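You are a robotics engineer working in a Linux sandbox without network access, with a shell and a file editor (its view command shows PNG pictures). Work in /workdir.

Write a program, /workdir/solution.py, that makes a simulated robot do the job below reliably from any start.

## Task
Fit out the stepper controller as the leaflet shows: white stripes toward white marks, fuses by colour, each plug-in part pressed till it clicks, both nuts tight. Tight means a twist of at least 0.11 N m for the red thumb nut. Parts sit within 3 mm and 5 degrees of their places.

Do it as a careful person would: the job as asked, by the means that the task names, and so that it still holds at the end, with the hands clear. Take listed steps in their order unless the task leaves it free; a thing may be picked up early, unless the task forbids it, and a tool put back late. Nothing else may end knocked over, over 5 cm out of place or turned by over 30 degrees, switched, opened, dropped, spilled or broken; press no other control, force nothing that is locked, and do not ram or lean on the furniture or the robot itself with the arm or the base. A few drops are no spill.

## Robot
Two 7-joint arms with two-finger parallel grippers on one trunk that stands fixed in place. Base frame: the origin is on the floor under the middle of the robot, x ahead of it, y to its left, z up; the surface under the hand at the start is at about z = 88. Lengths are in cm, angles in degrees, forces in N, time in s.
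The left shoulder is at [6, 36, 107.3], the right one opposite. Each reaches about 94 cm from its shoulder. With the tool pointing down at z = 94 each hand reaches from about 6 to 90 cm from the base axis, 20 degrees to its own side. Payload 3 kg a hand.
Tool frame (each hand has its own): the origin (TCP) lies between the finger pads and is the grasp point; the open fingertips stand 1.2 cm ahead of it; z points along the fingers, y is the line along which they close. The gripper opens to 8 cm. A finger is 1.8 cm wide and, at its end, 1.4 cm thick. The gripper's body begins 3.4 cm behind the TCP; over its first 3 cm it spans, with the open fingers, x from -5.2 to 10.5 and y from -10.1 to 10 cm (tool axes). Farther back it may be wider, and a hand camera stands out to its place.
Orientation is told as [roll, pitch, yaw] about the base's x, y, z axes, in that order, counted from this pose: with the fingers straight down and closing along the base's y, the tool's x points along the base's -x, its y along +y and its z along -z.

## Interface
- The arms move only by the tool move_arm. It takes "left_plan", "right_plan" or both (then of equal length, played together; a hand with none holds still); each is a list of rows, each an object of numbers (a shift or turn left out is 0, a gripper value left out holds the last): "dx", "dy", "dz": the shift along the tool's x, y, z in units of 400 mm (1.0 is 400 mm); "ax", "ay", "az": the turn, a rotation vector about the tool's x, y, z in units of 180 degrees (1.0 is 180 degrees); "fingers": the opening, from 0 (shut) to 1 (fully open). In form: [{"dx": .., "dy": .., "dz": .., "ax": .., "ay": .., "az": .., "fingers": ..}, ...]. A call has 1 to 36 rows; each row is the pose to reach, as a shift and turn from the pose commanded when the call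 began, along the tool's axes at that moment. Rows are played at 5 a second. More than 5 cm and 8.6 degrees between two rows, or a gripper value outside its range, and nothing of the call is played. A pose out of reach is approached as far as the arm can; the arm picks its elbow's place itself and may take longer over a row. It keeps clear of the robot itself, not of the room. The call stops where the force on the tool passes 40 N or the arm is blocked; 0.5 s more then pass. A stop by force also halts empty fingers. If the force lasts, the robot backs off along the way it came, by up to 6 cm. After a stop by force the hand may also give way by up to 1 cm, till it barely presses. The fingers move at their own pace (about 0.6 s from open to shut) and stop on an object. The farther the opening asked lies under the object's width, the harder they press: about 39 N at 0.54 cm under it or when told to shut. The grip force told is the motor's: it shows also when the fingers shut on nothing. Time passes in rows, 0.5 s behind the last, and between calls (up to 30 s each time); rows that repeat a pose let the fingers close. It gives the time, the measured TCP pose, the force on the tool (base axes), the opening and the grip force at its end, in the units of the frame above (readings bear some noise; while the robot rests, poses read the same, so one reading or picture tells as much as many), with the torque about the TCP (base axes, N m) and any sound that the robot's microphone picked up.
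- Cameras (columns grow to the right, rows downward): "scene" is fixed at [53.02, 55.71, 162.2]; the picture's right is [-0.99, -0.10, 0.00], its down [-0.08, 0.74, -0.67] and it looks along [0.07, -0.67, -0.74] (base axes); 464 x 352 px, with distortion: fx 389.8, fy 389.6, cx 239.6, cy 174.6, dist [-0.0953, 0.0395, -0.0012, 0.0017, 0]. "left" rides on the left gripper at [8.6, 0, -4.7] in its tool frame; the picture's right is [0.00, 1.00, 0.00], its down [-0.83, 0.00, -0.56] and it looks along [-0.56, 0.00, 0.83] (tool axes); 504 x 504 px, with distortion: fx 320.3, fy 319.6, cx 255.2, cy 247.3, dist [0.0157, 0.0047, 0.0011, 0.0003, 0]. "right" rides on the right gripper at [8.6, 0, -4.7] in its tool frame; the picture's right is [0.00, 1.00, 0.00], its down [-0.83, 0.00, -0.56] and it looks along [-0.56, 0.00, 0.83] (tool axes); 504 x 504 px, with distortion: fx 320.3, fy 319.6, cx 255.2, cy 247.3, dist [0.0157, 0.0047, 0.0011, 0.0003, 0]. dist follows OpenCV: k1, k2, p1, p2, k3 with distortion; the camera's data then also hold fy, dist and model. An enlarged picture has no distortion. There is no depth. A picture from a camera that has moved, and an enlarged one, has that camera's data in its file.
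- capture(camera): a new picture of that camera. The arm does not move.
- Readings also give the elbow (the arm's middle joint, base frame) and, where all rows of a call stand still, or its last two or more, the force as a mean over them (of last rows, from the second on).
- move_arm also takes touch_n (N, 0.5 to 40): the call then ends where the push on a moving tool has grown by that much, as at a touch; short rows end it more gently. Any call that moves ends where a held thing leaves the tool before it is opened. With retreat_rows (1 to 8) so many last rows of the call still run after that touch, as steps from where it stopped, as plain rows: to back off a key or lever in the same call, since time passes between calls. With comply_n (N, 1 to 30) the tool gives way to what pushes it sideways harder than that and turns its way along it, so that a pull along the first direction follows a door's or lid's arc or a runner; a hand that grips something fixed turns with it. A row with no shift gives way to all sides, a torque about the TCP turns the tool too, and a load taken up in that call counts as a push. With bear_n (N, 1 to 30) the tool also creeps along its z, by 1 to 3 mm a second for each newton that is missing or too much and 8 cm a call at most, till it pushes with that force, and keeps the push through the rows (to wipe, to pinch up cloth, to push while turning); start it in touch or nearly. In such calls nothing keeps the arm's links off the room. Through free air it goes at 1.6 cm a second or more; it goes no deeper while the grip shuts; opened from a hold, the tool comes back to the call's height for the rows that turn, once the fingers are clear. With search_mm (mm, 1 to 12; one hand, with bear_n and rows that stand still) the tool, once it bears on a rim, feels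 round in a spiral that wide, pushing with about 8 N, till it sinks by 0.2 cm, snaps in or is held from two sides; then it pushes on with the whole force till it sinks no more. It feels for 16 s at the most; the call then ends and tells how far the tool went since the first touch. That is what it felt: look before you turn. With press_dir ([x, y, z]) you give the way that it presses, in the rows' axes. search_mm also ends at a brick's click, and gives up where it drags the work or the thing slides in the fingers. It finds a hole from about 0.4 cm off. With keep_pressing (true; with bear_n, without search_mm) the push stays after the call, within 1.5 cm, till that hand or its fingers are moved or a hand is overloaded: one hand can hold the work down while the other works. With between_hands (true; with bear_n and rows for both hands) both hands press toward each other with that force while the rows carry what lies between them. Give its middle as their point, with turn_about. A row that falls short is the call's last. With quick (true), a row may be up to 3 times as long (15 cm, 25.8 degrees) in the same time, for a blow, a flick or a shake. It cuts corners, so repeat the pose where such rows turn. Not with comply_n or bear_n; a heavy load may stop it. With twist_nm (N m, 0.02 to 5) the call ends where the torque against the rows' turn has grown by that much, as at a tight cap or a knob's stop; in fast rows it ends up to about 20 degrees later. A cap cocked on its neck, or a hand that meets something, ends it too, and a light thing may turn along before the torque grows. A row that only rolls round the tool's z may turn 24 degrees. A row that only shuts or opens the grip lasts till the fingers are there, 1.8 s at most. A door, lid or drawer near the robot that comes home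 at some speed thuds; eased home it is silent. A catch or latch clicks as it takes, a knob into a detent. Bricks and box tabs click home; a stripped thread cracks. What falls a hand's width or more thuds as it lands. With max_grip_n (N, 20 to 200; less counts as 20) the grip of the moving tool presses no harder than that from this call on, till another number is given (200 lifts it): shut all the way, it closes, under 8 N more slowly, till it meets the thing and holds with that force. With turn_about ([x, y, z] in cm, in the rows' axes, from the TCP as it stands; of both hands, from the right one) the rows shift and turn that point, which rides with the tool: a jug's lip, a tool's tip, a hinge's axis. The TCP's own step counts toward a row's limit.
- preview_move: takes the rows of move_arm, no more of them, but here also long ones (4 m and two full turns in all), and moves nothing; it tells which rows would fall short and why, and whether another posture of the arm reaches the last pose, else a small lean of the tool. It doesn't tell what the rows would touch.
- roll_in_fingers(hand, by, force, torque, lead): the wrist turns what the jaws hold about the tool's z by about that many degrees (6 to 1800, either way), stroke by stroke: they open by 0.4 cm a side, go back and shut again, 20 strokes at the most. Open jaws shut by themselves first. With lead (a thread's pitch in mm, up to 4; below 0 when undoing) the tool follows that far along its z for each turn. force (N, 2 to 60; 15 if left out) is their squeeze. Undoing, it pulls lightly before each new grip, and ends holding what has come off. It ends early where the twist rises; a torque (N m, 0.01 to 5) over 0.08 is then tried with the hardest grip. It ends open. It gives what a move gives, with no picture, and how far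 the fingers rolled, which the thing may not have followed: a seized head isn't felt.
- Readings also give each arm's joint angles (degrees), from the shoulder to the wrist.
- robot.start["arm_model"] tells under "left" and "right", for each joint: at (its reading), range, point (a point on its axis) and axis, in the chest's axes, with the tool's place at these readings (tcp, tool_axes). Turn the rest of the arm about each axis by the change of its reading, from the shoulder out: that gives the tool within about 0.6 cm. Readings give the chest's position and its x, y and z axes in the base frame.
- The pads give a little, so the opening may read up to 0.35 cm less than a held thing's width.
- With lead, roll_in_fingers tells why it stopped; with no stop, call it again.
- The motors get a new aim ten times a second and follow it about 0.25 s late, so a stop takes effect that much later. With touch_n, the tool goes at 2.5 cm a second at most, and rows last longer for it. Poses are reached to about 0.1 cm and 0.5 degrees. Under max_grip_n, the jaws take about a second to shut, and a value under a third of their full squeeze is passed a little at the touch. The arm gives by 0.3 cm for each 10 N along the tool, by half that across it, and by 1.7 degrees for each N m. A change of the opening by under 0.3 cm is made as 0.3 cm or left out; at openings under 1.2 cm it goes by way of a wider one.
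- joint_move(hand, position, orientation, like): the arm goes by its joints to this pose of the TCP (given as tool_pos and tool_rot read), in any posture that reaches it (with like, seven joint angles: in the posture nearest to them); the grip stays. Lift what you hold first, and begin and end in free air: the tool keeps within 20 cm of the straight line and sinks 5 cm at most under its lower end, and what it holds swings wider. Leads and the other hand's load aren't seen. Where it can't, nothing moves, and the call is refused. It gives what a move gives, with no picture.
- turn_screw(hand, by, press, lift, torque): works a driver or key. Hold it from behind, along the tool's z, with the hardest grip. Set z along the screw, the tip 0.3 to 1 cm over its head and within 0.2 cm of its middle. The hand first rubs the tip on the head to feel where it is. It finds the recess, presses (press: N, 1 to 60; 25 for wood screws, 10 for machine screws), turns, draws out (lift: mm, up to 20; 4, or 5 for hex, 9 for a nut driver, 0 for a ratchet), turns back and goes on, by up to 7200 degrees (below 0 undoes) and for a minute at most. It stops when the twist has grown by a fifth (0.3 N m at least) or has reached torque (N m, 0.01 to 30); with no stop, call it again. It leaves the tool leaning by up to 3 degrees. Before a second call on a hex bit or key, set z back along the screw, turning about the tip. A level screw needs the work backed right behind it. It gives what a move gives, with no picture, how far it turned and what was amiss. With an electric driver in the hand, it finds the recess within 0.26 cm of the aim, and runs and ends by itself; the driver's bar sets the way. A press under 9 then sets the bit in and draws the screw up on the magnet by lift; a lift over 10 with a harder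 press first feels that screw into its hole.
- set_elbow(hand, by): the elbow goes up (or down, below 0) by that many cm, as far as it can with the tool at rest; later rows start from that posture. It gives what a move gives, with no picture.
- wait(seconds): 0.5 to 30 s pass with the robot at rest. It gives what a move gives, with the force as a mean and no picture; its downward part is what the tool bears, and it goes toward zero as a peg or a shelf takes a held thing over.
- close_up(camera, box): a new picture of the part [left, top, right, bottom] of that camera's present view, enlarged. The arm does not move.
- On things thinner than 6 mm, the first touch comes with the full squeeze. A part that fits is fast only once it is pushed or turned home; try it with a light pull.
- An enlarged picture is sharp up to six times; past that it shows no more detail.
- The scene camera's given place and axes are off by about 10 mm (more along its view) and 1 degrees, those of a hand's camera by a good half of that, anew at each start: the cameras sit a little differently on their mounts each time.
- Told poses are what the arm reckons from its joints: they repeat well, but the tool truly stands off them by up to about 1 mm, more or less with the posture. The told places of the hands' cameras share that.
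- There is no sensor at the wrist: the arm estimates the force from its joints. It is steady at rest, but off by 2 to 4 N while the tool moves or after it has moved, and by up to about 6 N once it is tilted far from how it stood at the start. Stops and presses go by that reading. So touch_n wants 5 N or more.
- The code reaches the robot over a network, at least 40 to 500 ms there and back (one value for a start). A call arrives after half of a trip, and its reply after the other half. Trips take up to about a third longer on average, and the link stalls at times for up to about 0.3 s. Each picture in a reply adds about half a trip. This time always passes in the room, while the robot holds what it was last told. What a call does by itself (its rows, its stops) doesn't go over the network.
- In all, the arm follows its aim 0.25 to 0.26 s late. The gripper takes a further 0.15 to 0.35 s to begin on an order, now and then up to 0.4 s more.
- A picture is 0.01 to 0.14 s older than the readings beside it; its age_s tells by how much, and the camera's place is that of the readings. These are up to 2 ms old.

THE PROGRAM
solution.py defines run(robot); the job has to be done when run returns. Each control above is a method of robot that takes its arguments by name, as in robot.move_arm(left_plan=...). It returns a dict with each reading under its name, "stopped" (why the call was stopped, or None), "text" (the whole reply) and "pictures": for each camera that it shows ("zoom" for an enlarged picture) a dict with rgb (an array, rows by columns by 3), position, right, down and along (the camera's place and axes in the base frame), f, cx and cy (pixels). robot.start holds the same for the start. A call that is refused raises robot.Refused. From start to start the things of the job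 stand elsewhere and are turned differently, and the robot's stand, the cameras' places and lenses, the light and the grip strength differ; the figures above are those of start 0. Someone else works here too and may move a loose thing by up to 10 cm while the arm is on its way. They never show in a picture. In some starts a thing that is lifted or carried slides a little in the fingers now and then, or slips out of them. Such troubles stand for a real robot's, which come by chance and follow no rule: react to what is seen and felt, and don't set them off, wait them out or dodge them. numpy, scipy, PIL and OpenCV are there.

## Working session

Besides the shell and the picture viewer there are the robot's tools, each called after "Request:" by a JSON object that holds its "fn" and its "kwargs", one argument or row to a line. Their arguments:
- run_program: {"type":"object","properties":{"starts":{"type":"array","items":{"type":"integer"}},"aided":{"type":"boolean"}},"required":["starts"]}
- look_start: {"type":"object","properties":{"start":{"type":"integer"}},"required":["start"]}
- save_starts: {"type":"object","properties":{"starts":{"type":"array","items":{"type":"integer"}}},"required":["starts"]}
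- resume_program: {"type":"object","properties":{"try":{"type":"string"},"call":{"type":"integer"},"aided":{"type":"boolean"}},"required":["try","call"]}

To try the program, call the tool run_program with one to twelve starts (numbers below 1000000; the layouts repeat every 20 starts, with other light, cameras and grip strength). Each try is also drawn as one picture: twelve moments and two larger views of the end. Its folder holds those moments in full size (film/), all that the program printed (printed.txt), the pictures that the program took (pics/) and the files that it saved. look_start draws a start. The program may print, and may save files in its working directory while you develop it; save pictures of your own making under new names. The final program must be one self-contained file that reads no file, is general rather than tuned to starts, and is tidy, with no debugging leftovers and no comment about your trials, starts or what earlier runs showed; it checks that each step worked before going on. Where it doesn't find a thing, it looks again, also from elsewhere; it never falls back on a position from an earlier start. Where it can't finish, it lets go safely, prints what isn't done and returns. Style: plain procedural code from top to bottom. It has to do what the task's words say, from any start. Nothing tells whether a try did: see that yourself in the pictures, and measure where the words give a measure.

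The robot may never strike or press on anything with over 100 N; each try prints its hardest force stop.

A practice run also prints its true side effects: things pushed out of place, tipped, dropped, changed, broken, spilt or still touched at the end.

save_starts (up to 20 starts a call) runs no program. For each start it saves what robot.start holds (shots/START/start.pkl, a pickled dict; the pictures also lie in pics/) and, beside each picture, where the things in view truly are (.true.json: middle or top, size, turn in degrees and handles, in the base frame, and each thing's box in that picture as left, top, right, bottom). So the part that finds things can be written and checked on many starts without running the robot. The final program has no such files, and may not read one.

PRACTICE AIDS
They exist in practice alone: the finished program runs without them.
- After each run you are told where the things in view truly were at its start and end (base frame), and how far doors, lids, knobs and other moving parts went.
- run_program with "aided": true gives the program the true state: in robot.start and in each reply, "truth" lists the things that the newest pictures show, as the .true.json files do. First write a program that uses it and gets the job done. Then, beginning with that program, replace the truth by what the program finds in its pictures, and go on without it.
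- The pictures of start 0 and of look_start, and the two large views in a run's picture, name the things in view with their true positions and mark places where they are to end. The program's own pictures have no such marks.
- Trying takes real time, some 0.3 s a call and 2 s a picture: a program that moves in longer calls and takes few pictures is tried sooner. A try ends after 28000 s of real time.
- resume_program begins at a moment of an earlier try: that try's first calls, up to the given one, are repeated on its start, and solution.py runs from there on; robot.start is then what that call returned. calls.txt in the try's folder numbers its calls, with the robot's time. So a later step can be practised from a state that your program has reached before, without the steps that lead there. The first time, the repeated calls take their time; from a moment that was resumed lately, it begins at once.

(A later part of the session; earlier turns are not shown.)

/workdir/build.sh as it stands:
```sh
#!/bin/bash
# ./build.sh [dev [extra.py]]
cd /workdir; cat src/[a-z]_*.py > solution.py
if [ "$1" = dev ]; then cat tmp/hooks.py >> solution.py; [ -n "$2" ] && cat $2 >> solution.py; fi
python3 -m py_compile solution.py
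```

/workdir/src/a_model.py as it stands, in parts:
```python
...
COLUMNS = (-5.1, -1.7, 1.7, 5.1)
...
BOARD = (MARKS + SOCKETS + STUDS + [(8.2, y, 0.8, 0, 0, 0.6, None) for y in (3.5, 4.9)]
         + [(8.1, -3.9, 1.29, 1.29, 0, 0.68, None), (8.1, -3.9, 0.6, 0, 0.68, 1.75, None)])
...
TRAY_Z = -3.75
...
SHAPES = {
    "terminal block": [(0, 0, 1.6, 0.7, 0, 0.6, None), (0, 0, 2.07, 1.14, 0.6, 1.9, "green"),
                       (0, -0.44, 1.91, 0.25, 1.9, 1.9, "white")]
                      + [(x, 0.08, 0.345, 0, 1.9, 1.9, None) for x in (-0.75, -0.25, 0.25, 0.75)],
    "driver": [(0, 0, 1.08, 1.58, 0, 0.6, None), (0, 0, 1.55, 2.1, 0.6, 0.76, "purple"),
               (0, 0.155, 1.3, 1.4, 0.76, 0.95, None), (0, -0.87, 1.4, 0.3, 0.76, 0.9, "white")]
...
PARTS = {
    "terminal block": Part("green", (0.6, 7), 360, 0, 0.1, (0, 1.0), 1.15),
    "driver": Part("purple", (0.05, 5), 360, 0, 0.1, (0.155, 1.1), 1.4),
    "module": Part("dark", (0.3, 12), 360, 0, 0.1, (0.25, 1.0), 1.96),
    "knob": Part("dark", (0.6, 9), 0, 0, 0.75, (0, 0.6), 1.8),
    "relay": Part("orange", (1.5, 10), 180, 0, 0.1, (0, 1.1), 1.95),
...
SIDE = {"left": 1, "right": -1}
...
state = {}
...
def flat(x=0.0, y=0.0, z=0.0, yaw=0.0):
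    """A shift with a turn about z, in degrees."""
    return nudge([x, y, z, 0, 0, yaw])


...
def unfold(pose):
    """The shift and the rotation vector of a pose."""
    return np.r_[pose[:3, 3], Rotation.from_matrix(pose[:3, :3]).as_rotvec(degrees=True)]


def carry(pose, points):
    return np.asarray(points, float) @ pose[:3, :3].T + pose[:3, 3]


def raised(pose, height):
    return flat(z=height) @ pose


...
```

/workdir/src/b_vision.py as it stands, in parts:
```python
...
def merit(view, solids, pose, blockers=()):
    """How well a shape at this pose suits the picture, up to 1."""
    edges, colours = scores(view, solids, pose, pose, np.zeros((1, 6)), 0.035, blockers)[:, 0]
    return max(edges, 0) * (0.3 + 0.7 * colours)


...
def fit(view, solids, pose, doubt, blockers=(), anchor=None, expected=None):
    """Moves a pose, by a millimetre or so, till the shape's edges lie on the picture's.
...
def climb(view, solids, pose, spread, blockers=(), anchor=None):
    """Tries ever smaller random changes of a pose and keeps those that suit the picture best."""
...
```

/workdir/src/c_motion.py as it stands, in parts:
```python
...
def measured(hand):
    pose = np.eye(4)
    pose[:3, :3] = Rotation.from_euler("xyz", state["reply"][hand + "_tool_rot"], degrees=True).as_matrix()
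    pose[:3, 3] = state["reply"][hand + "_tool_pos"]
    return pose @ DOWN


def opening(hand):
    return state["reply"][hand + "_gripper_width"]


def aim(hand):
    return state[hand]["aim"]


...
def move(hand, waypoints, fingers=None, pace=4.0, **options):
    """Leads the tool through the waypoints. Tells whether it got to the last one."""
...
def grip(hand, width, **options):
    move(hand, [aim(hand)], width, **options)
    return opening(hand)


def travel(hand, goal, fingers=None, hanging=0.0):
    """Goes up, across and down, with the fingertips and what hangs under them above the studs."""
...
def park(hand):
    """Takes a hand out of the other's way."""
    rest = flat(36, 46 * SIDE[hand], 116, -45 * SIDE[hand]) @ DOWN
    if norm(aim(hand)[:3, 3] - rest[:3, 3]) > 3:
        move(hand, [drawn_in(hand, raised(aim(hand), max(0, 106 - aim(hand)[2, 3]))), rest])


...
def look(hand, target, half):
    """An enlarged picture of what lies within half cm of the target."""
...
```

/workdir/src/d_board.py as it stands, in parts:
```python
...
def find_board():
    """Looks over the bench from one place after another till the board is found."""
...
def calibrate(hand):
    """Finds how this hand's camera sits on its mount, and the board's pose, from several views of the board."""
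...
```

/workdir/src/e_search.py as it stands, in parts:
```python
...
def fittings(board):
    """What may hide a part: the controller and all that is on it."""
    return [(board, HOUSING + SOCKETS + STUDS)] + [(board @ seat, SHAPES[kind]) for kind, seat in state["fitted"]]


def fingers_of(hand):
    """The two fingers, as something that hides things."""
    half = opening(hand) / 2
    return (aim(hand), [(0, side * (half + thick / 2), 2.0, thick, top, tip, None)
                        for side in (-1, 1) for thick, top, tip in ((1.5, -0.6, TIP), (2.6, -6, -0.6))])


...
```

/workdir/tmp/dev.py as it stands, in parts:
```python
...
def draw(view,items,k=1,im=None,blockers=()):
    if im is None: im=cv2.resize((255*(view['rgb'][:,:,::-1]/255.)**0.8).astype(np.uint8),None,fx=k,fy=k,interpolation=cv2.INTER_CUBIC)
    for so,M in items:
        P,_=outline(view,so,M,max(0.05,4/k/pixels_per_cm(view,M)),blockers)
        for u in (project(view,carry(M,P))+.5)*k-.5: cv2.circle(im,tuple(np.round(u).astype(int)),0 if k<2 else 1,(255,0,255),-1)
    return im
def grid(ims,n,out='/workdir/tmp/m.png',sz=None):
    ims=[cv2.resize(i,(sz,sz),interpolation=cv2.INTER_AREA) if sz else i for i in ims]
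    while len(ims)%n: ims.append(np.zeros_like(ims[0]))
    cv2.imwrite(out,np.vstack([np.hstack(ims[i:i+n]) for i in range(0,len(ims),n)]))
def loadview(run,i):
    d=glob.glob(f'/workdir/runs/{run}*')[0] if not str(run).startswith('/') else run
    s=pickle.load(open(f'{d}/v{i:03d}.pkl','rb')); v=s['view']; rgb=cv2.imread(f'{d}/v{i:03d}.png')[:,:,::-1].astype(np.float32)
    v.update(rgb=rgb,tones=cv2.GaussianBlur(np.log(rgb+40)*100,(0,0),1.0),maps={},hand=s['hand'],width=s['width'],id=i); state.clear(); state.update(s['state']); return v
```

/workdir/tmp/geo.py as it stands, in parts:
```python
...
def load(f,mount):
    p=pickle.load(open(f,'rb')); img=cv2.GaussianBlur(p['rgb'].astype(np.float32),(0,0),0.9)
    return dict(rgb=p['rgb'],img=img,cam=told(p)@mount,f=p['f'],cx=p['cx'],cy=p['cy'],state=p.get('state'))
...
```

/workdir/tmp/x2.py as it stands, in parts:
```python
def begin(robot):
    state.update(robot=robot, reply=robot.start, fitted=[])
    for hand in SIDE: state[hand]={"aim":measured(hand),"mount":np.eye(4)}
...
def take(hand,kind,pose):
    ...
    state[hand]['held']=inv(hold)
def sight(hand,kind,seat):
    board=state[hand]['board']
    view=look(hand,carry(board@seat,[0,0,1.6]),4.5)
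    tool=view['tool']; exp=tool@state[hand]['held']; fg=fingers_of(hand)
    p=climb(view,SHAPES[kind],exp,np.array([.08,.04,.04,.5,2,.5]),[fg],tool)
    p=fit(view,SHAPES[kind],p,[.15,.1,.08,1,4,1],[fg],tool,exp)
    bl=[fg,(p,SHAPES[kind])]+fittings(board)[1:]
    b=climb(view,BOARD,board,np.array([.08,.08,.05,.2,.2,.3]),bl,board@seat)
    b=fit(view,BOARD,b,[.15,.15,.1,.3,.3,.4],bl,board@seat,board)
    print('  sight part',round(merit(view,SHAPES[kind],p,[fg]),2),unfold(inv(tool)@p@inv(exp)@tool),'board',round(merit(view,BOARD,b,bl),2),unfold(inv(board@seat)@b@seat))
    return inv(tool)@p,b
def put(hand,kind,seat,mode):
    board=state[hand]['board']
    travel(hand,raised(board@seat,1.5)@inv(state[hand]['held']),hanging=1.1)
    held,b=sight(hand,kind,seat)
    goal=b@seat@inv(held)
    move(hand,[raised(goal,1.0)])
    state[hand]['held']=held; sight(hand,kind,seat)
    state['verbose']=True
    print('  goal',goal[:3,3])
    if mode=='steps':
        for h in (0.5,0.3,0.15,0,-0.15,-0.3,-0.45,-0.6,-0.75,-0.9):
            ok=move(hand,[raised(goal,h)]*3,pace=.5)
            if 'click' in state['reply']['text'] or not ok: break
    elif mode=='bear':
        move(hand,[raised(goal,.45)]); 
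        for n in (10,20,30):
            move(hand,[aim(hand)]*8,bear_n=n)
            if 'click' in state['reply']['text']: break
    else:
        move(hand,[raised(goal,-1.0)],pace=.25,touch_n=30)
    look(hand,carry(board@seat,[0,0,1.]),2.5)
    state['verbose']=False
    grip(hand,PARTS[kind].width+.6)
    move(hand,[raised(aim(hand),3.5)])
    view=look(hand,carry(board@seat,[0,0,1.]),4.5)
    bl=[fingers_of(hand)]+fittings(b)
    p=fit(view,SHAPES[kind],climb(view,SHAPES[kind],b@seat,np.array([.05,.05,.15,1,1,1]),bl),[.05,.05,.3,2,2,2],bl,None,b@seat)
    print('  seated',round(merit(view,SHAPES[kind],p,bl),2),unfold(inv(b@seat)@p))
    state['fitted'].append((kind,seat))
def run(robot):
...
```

View /workdir/tmp/m.png

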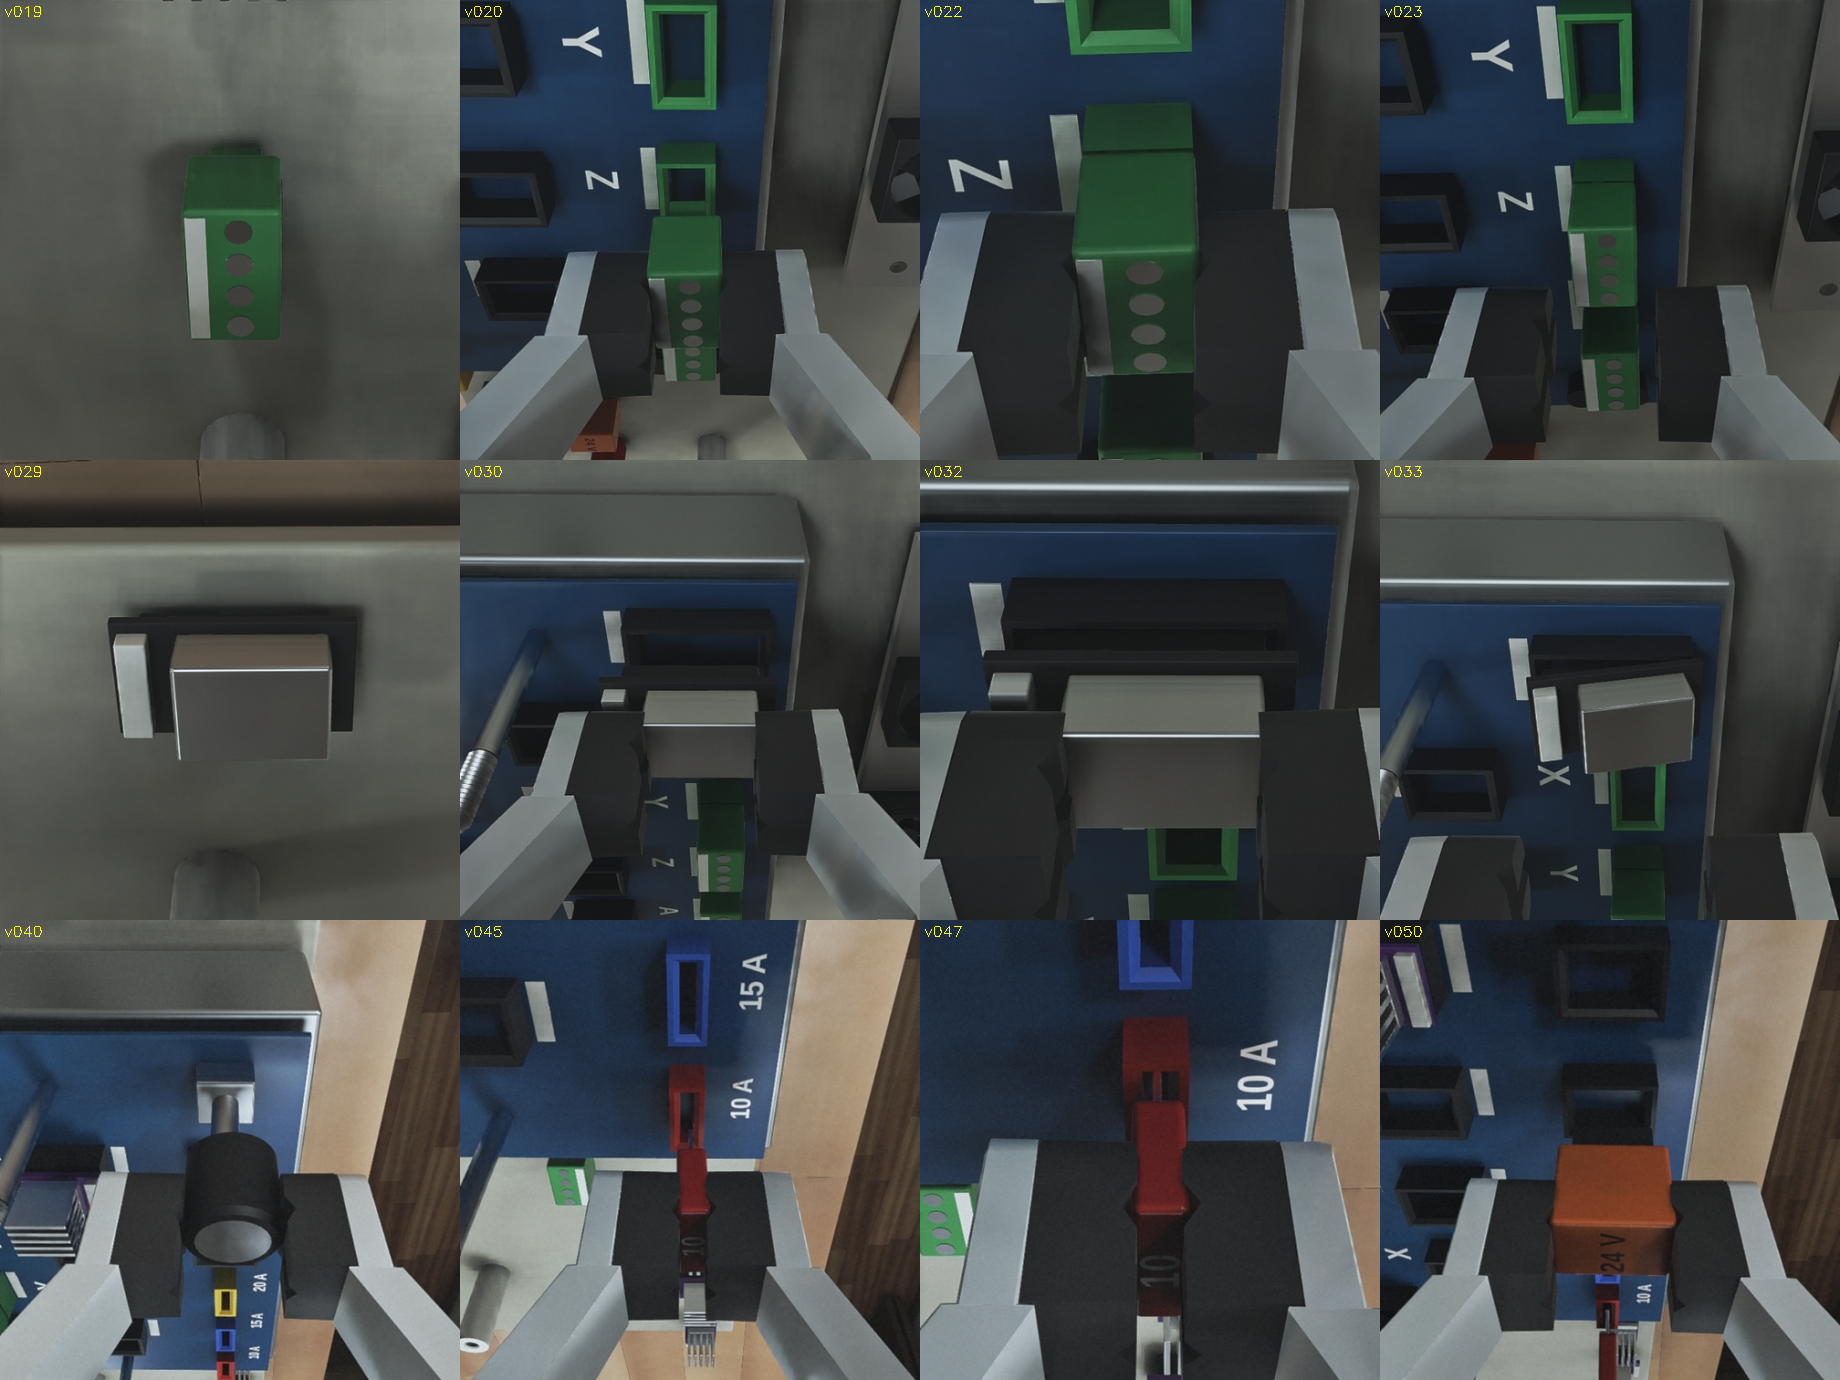

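```bash
cd /workdir && cat > tmp/t3.py <<'E'
exec(open('/workdir/tmp/dev.py').read())
ims=[]
for i,kind,seat in ((31,'module',flat(-8,3.9,.1)),(32,'module',flat(-8,3.9,.1)),(47,'red fuse',flat(-7.4,-3.9,.1)),(52,'relay',flat(1.8,-3.9,.1))):
    v=loadview('009_start0',i); hand=v['hand']; state['reply']={hand+'_gripper_width':v['width']}
    board=state[hand]['board']; tool=v['tool']; exp=tool@state[hand]['held']; fg=fingers_of(hand)
    p=fit(v,SHAPES[kind],climb(v,SHAPES[kind],exp,np.array([.08,.04,.04,.5,2,.5]),[fg],tool),[.15,.1,.08,1,4,1],[fg],tool,exp)
    bl=[fg,(p,SHAPES[kind])]+fittings(board)[1:]
    b=climb(v,BOARD,board,np.array([.08,.08,.05,.2,.2,.3]),bl,board@seat); b=fit(v,BOARD,b,[.15,.15,.1,.3,.3,.4],bl,board@seat,board)
    print(i,kind,'part in seat frame',unfold(inv(b@seat)@p),'board',unfold(inv(board@seat)@b@seat),'exp',unfold(inv(board@seat)@exp))
    im=draw(v,[(SHAPES[kind],p)],1.8,blockers=[fg]); ims.append(draw(v,[(BOARD,b)],1.8,im,bl))
grid(ims,2)
E
rm -f tmp/m.png; python3 tmp/t3.py
```

```text
31 module part in seat frame [-0.006  0.04   0.956 -0.031 -0.11  -0.275] board [ 0.03   0.054 -0.005 -0.019 -0.151  0.09 ] exp [ 0.023  0.107  0.947  0.006 -0.151 -0.254]
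32 module part in seat frame [-0.084  0.01   0.552  0.196  0.616  0.134] board [ 0.019  0.046  0.004 -0.169 -0.027  0.046] exp [-0.004  0.063  0.514  0.115 -0.128  0.238]
47 red fuse part in seat frame [ 0.101 -0.038  0.495  0.292 -2.644 -0.704] board [ 0.026 -0.022  0.028  0.008 -0.029 -0.006] exp [-0.037 -0.026  0.434  0.396  0.274 -0.023]
52 relay part in seat frame [-0.068  0.006  0.377  0.003  0.035  0.16 ] board [ 0.012  0.     0.035  0.182 -0.008  0.042] exp [-0.048  0.006  0.409  0.161 -0.268  0.322]
```

View /workdir/tmp/m.png

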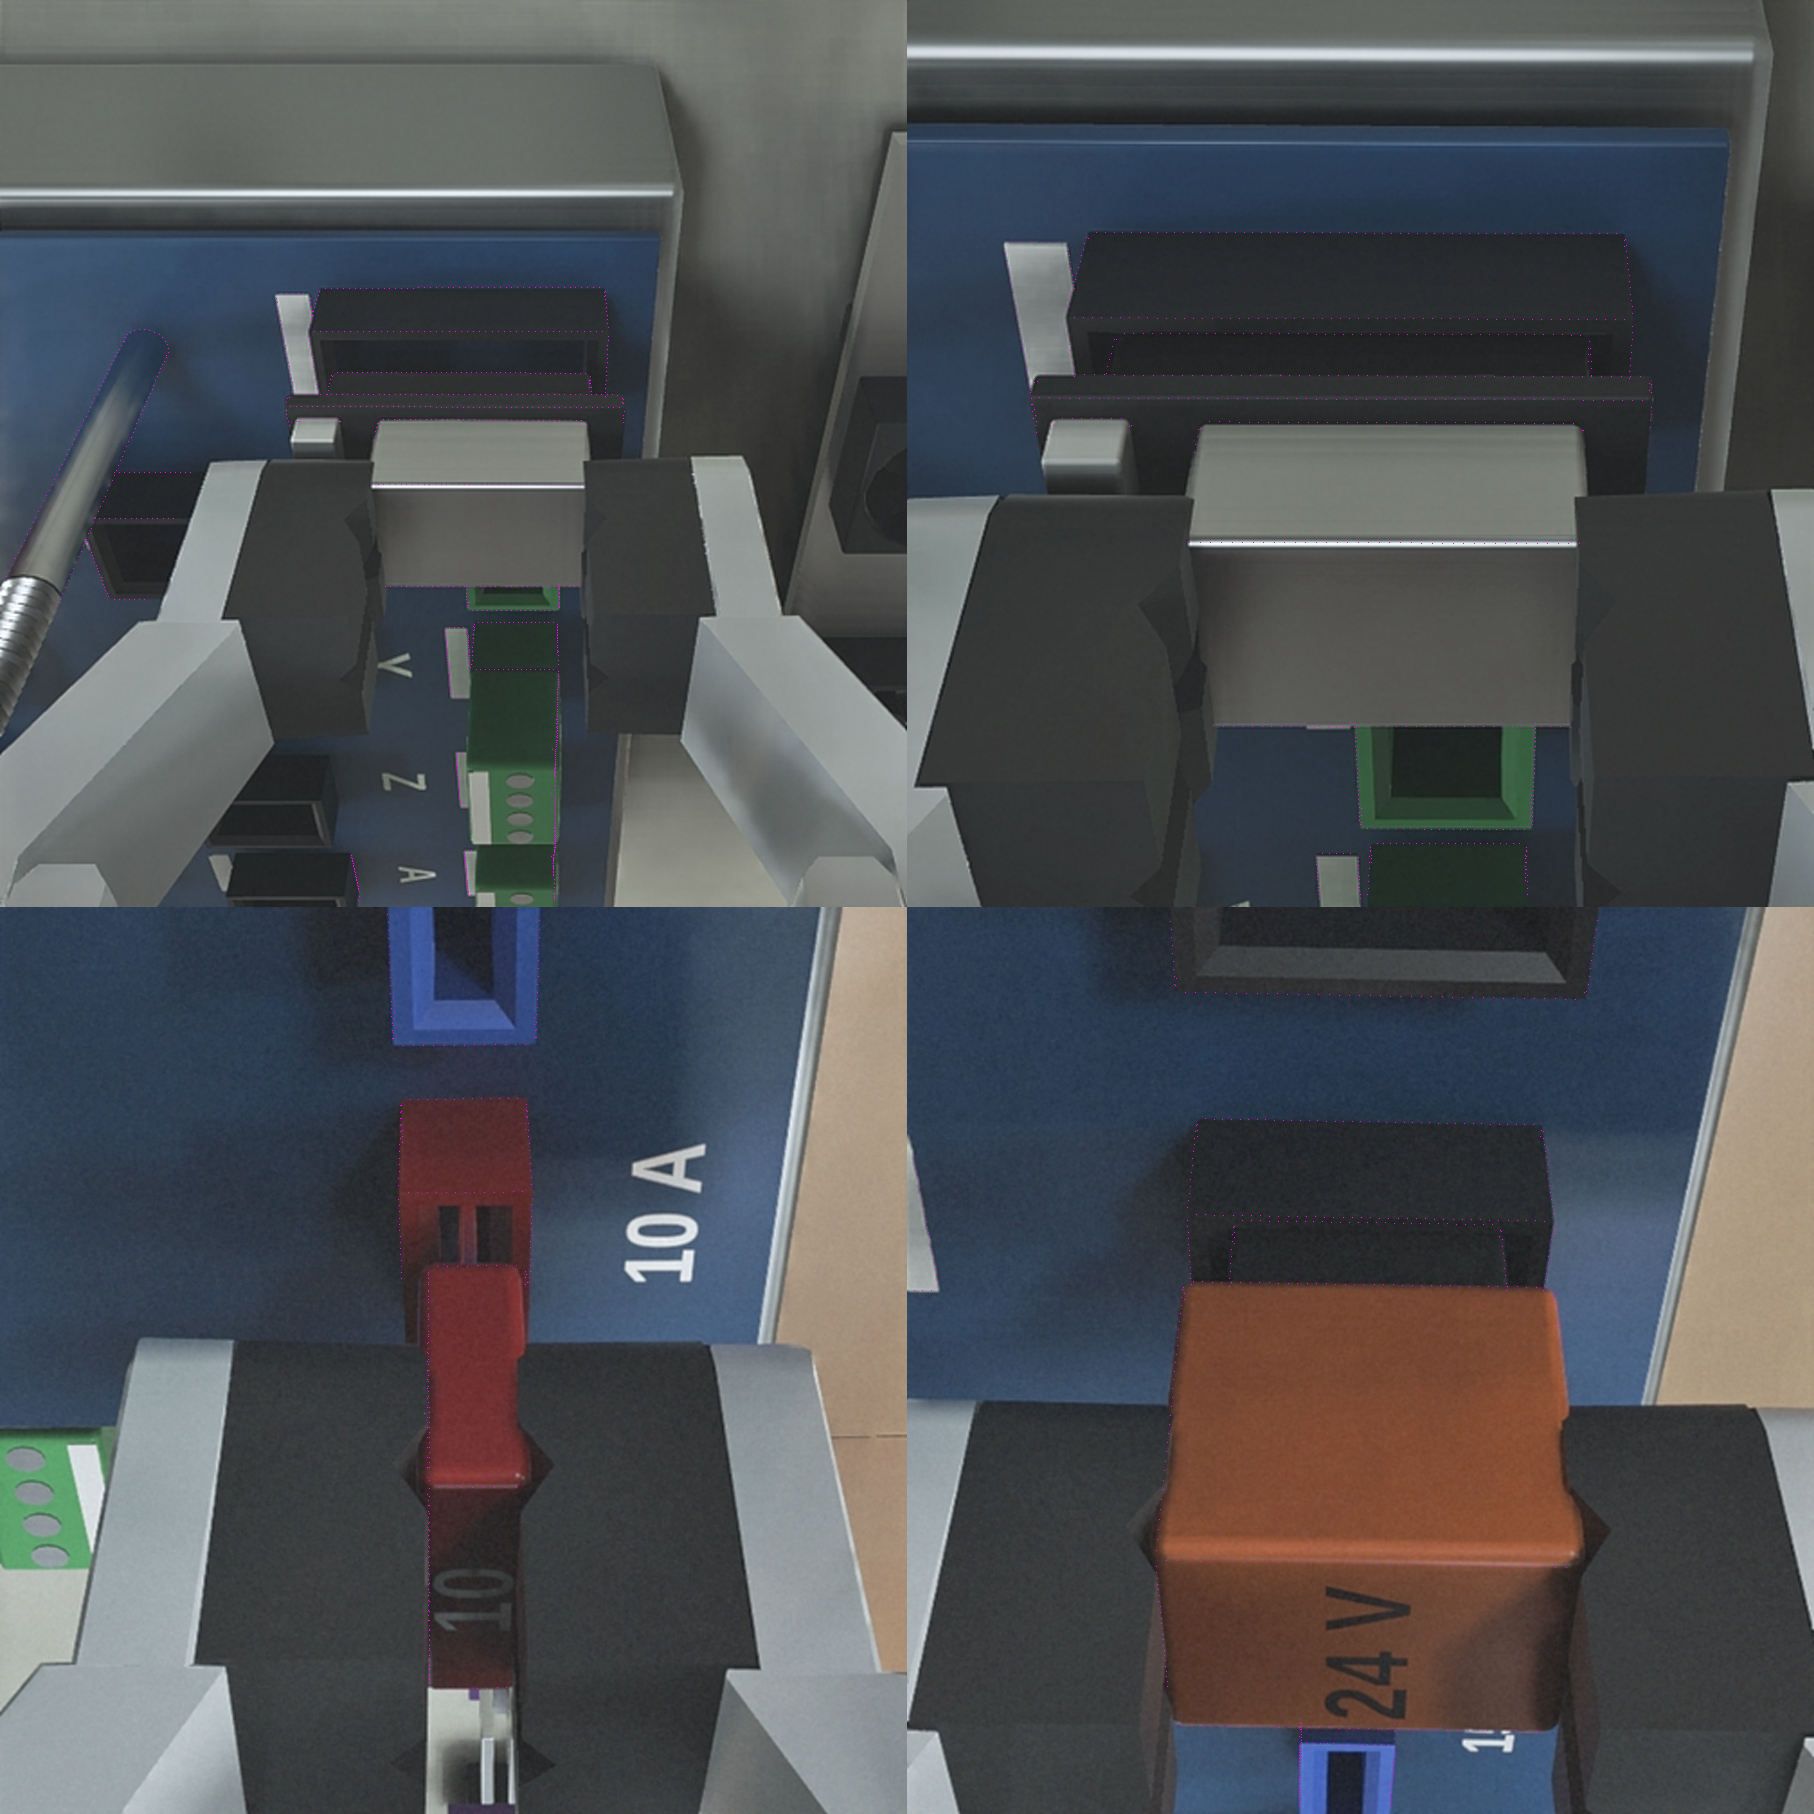

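```bash
cd /workdir && head -5 runs/009_start0/calls.txt | cut -c1-200 && python3 - <<'E'
s=open('/workdir/tmp/x2.py').read()
a=s.index('def sight'); 
s=s[:a]+'''def sight(hand,kind,seat):
    board=state[hand]['board']
    view=look(hand,carry(board@seat,[0,0,1.6]),4.5)
    tool=view['tool']; exp=tool@state[hand]['held']; fg=fingers_of(hand)
    p=climb(view,SHAPES[kind],exp,np.array([.08,.04,.0,0,0,.5]),[fg],tool)
    p=fit(view,SHAPES[kind],p,[.15,.1,.005,.1,.1,.5],[fg],tool,exp)
    bl=[fg,(p,SHAPES[kind])]+fittings(board)[1:]
    b=climb(view,BOARD,board,np.array([.08,.08,.05,.2,.2,.3]),bl,board@seat)
    b=fit(view,BOARD,b,[.15,.15,.1,.3,.3,.4],bl,board@seat,board)
    print('  sight part',round(merit(view,SHAPES[kind],p,[fg]),2),unfold(inv(tool)@p@inv(exp)@tool),'board',round(merit(view,BOARD,b,bl),2),unfold(inv(board@seat)@b@seat),'rel',unfold(inv(b@seat)@p)[:3])
    return inv(tool)@p,b
def put(hand,kind,seat,mode,off=(0,0)):
    board=state[hand]['board']
    travel(hand,raised(board@seat,1.5)@inv(state[hand]['held']),hanging=1.1)
    held,b=sight(hand,kind,seat)
    goal=b@seat@flat(*off)@inv(held)
    move(hand,[raised(goal,.75 if kind!='knob' else 1.3)])
    state[hand]['held']=held; sight(hand,kind,seat)
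    print('  goal',mode,off,goal[:3,3])
    if mode=='bear':
        for n in (8,12,16,20,25,30):
            move(hand,[aim(hand)]*8,bear_n=n)
            if 'snap' in state['reply']['text']: break
    else:
        move(hand,[aim(hand)]*3,bear_n=25,search_mm=3)
    sight(hand,kind,seat)
    grip(hand,PARTS[kind].width+.5); print('  opened F',state['reply'][hand+'_contact_force'],opening(hand))
    move(hand,[raised(aim(hand),3.5)])
    view=look(hand,carry(board@seat,[0,0,1.]),4.5)
    bl=[fingers_of(hand)]+fittings(b)
    p=fit(view,SHAPES[kind],climb(view,SHAPES[kind],b@seat,np.array([.0,.0,.15,1,1,1]),bl),[.005,.005,.3,.2,.2,2],bl,None,b@seat)
    print('  seated',round(merit(view,SHAPES[kind],p,bl),2),unfold(inv(b@seat)@p))
    state['fitted'].append((kind,seat))
def run(robot):
    begin(robot)
    try: state.update(_pk.load(open('/workdir/runs/009_start0/v014.pkl','rb'))['state']); print('loaded')
    except Exception as e:
        print(e); state['board']=find_board(); calibrate('right'); calibrate('left')
    for h in SIDE: state[h]['aim']=measured(h)
    park('right')
    B=state['left']['board']
    for (x,yaw),col,mode,off in zip(((-18,0),(-22.6,90),(-27.2,0)),COLUMNS[::-1],('bear','search','search'),((.15,0),(.15,.1),(-.3,.2))):
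        take('left','terminal block',B@flat(x,-.15,TRAY_Z,yaw))
        put('left','terminal block',flat(col,4.4,.1),mode,off)
    take('left','module',B@flat(-27.2,5.4,TRAY_Z)); put('left','module',flat(-8,3.9,.1),'bear')
    take('left','driver',B@flat(-13.4,-4.75,TRAY_Z)); put('left','driver',flat(5.1,.3,.1),'bear')
    take('left','driver',B@flat(-18,-4.75,TRAY_Z,90)); put('left','driver',flat(1.7,.3,.1),'search',(0,.25))
    take('left','pillar',B@flat(-22.6,4.85,TRAY_Z)); 
    travel('left',raised(B@flat(-8,.3),5.2)@inv(state['left']['held']),hanging=1.9); sight('left','pillar',flat(-8,.3,3))
    travel('left',B@flat(-22.6,4.85,TRAY_Z+.1)@inv(state['left']['held']),hanging=1.9); grip('left',3)
    park('left'); B=state['right']['board']
    take('right','knob',B@flat(27.2,-4.8,TRAY_Z)); put('right','knob',flat(8.1,-3.9,.75),'bear')
    take('right','red fuse',B@flat(18,-4.8,TRAY_Z)); put('right','red fuse',flat(-7.4,-3.9,.1),'bear')
    take('right','blue fuse',B@flat(22.6,-4.8,TRAY_Z)); put('right','blue fuse',flat(-4.4,-3.9,.1),'search',(.2,.15))
    take('right','yellow fuse',B@flat(13.4,-4.8,TRAY_Z)); put('right','yellow fuse',flat(-1.4,-3.9,.1),'search')
    take('right','relay',B@flat(18,-.2,TRAY_Z)); put('right','relay',flat(1.8,-3.9,.1),'bear')
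'''
open('/workdir/tmp/x2.py','w').write(s)
E
./build.sh dev tmp/x2.py
```

```text
1 3.3 s move_arm
2 6.8 s move_arm
3 7.2 s close_up
4 13.2 s move_arm
5 13.5 s close_up
```

Request:
{"fn": "run_program", "kwargs": {
  "starts": [0]
}}

```text
start 0: the program crashed; ended at 53 s after 26 calls; force stops 0; side effects: none; picture: runs/010_start0/film.png
truly, at the start (base frame, cm): controller base middle [62.9, -2.1, 94.6], turned -92.0 degrees; white pillar middle [68.5, 20.3, 91.9], turned -92.0 degrees; white pillar middle [67.0, -24.9, 91.9], turned -92.0 degrees; fan bridge middle [73.9, -2.5, 91.9], turned -92.0 degrees; purple motor driver middle [58.6, 11.4, 91.4], turned -92.0 degrees; green terminal block middle [63.2, 11.3, 91.4], turned -92.0 degrees; purple motor driver middle [58.7, 16.0, 91.4], turned -2.0 degrees; green terminal block middle [63.3, 15.9, 91.4], turned -92.0 degrees; purple motor driver middle [58.9, 20.6, 91.4], turned -92.0 degrees; green terminal block middle [63.5, 20.5, 91.4], turned -2.0 degrees; purple motor driver middle [59.0, 25.2, 91.4], turned 178.0 degrees; green terminal block middle [63.6, 25.0, 91.4], turned -92.0 degrees; red fuse middle [57.5, -20.0, 91.4], turned -92.0 degrees; blue fuse middle [57.3, -24.6, 91.4], turned -92.0 degrees; yellow fuse middle [57.6, -15.4, 91.4], turned -92.0 degrees; orange relay middle [62.2, -15.5, 91.5], turned -92.0 degrees
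truly, at the end (base frame, cm): controller base middle [62.9, -2.2, 94.6], turned -92.0 degrees; white pillar middle [68.5, 20.3, 91.9], turned -92.0 degrees; white pillar middle [67.0, -24.9, 91.9], turned -92.0 degrees; fan bridge middle [73.9, -2.5, 91.9], turned -92.0 degrees; purple motor driver middle [58.6, 11.4, 91.4], turned -92.0 degrees; green terminal block middle [63.2, 11.3, 91.4], turned -92.0 degrees; purple motor driver middle [58.7, 16.0, 91.4], turned -2.0 degrees; green terminal block middle [69.9, -10.9, 91.5], turned -142.0 degrees; purple motor driver middle [58.9, 20.6, 91.4], turned -92.0 degrees; green terminal block middle [64.0, 17.6, 91.4], turned -13.0 degrees; purple motor driver middle [59.0, 25.2, 91.4], turned 178.0 degrees; green terminal block middle [63.6, 25.0, 91.4], turned -92.0 degrees; red fuse middle [57.5, -20.0, 91.4], turned -92.0 degrees; blue fuse middle [57.3, -24.6, 91.4], turned -92.0 degrees; yellow fuse middle [57.6, -15.4, 91.4], turned -92.0 degrees; orange relay middle [62.2, -15.5, 91.5], turned -92.0 degrees
l [-0.04 -0.02  1.53]
[v003]   sight part 0.47 [ 0.   -0.    0.   -0.    0.   -0.11] board 0.75 [ 0.03 -0.04  0.    0.11 -0.02  0.07] rel [0.17 0.05 0.76]
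  goal bear (0.15, 0) [67.09 -7.49 96.48]
    move_arm left {'bear_n': 8} pos [67.01, -7.61, 97.24] [0.5, 0.0, -92.0] F [-1.8, 1.4, 8.4] T [-0.02, 0.08, 0.15] w 1.11 39.1 | None []
    move_arm left {'bear_n': 12} pos [67.01, -7.62, 97.24] [0.5, 0.0, -92.0] F [-2.7, 2.2, 11.6] T [0.0, 0.14, 0.13] w 1.11 38.6 | None []
    move_arm left {'bear_n': 16} pos [67.02, -7.62, 97.24] [0.5, -0.1, -92.0] F [-4.0, 3.3, 16.0] T [-0.04, 0.17, 0.13] w 1.11 39.1 | None []
    move_arm left {'bear_n': 20} pos [67.03, -7.62, 97.23] [0.6, -0.2, -92.1] F [-5.5, 4.6, 20.7] T [-0.04, 0.2, 0.1] w 1.11 38.4 | None []
    move_arm left {'bear_n': 25} pos [67.05, -7.63, 97.23] [0.7, -0.3, -92.1] F [-6.5, 5.6, 25.1] T [-0.04, 0.24, 0.09] w 1.11 39.3 | None []
    move_arm left {'bear_n': 30} pos [67.05, -7.63, 97.22] [0.9, -0.5, -92.0] F [-5.0, 4.4, 29.1] T [-0.1, 0.18, 0.12] w 1.11 38.9 | None []
[v004]   sight part 0.47 [-0.   -0.    0.    0.01  0.01 -0.13] board 0.77 [ 0.02 -0.05 -0.02  0.04 -0.01  0.08] rel [0.21 0.11 0.66]
  opened F [0.8, -0.4, 0.5] 1.61
[v005]   seated 0.2 [-0.    0.   -0.92 -0.18 -0.03  0.6 ]
[v006] take terminal block 0.78 [-22.56  -0.03  -3.74  -0.     0.    90.  ]
  width 1.11 True 39.0 [0.5, 1.4, 1.3]
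    move_arm left {} pos [64.29, 14.66, 101.81] [0.0, -0.2, -23.1] F [1.9, 1.5, -0.5] T [-0.16, 0.23, -0.05] w 0.0 29.6 | stopped in row 6 (left hand): the held thing left the tool; the commanded pose is now the measured one ['heard: thud', 'stopped in row 6 (left hand): the held thing left the tool; the commanded pose is now the measured one']
Traceback (most recent call last):
  File "solution.py", line 718, in run
    put('left','terminal block',flat(col,4.4,.1),mode,off)
    ~~~^^^^^^^^^^^^^^^^^^^^^^^^^^^^^^^^^^^^^^^^^^^^^^^^^^^
  File "solution.py", line 688, in put
    travel(hand,raised(board@seat,1.5)@inv(state[hand]['held']),hanging=1.1)
    ~~~~~~^^^^^^^^^^^^^^^^^^^^^^^^^^^^^^^^^^^^^^^^^^^^^^^^^^^^^^^^^^^^^^^^^^
  File "solution.py", line 483, in travel
    raise Failed(f"the {hand} hand did not get where it was sent")
<run_path>.Failed: the left hand did not get where it was sent
```

View /workdir/runs/010_start0/film.png

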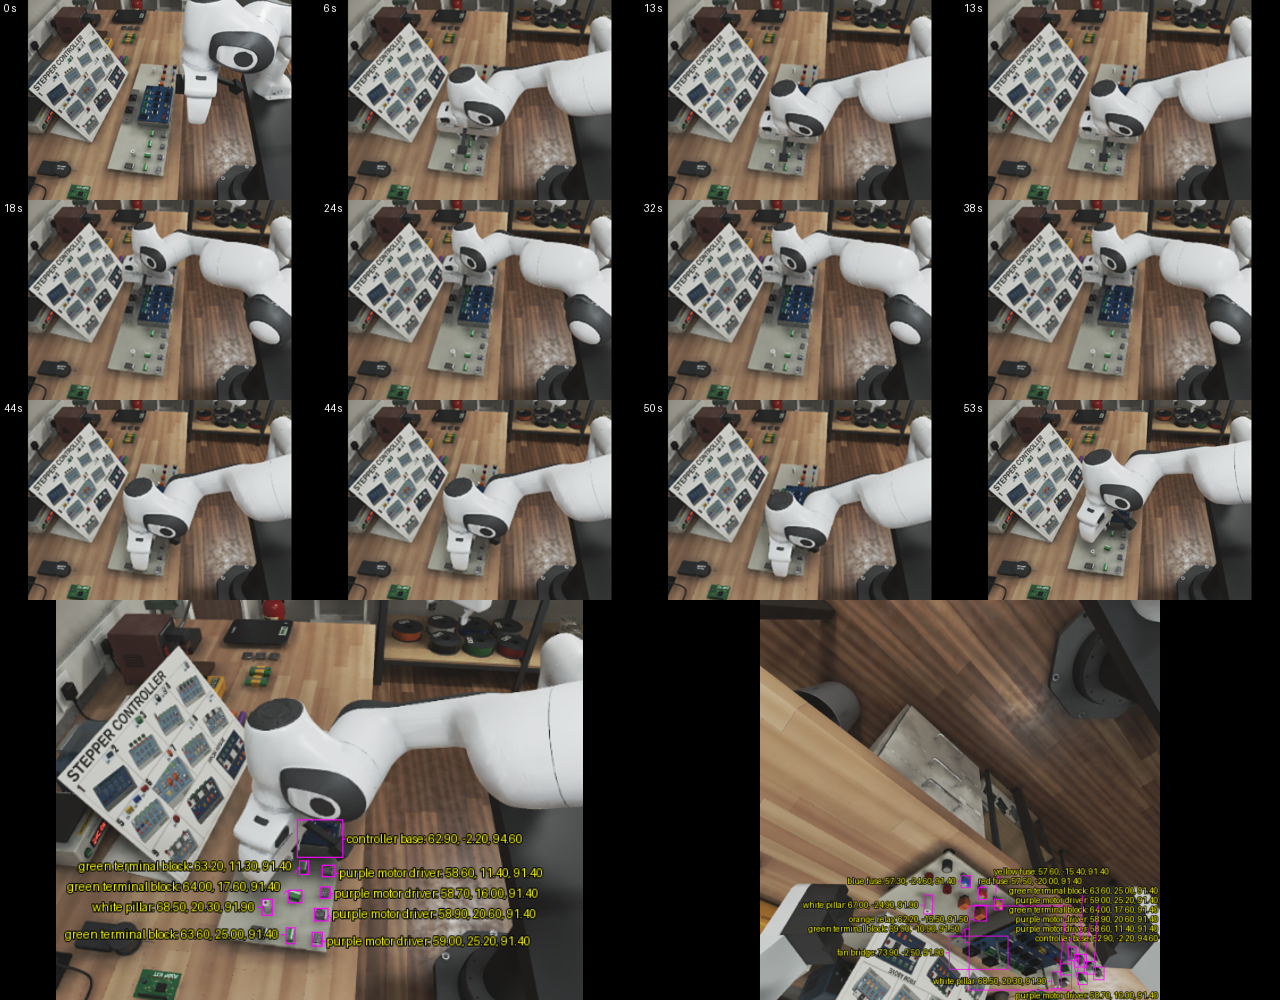

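```bash
cd /workdir && head -5 runs/010_start0/printed.txt | cut -c1-200; tail -8 runs/010_start0/calls.txt; ls runs/010_start0/film
```

```text
loaded
[v001] take terminal block 0.82 [-18.05   0.02  -3.76  -0.     0.     0.17]
  width 1.11 True 38.9 [0.7, 0.1, 1.5]
[v002]   sight part 0.47 [ 0.01  0.01  0.   -0.01 -0.   -0.19] board 0.79 [ 0.   -0.02 -0.    0.12 -0.04  0.1 ] rel [-0.04 -0.02  1.53]
[v003]   sight part 0.47 [ 0.   -0.    0.   -0.    0.   -0.11] board 0.75 [ 0.03 -0.04  0.    0.11 -0.02  0.07] rel [0.17 0.05 0.76]
19 39.4 s move_arm
20 39.8 s close_up
21 44.0 s move_arm
22 44.4 s close_up
23 46.9 s move_arm
24 48.8 s move_arm
25 50.2 s move_arm
26 52.5 s move_arm
00_0s.png
01_6s.png
02_13s.png
03_13s.png
04_18s.png
05_24s.png
06_32s.png
07_38s.png
08_44s.png
09_44s.png
10_50s.png
11_53s.png
```

```bash
cd /workdir && python3 - <<'E'
s=open('/workdir/tmp/x2.py').read()
a=s.index('def run(robot)'); 
s=s[:a]+'''def load(robot):
    begin(robot); me=np.r_[robot.start['left_tool_pos'],robot.start['right_tool_pos']]
    import glob
    for k in range(20):
        st=_pk.load(open(f'/workdir/shots/{k}/start.pkl','rb'))
        if norm(np.r_[st['left_tool_pos'],st['right_tool_pos']]-me)<.5 and abs(st['pictures']['left']['f']-robot.start['pictures']['left']['f'])<.01:
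            g=glob.glob(f'/workdir/runs/008_start{k}/v015.pkl')
            if g:
                state.update(_pk.load(open(g[0],'rb'))['state']); print('loaded',k)
                for h in SIDE: state[h]['aim']=measured(h)
                return
    state['board']=find_board(); calibrate('right'); calibrate('left')
def run(robot):
    load(robot)
    def do(hand,kind,at,seat,mode,off=(0,0)):
        try:
            take(hand,kind,state[hand]['board']@flat(at[0],at[1],TRAY_Z,*at[2:])); put(hand,kind,flat(*seat),mode,off)
        except Failed as e: print('FAILED',e)
    park('right')
    for (x,yaw),col,mode,off in zip(((-18,0),(-22.6,90),(-27.2,0)),COLUMNS[::-1],('search','search','search'),((.15,0),(0,0),(-.25,.15))):
        do('left','terminal block',(x,-.15,yaw),(col,4.4,.1),mode,off)
    do('left','module',(-27.2,5.4),(-8,3.9,.1),'bear')
    do('left','driver',(-13.4,-4.75),(5.1,.3,.1),'bear')
    do('left','driver',(-18,-4.75,90),(1.7,.3,.1),'search',(0,.25))
    park('left')
    do('right','knob',(27.2,-4.8),(8.1,-3.9,.75),'bear')
    do('right','red fuse',(18,-4.8),(-7.4,-3.9,.1),'bear')
    do('right','blue fuse',(22.6,-4.8),(-4.4,-3.9,.1),'search',(.2,.15))
    do('right','yellow fuse',(13.4,-4.8),(-1.4,-3.9,.1),'search')
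    do('right','relay',(18,-.2),(1.8,-3.9,.1),'bear')
'''
open('/workdir/tmp/x2.py','w').write(s)
E
./build.sh dev tmp/x2.py
```

```text
(no output)
```

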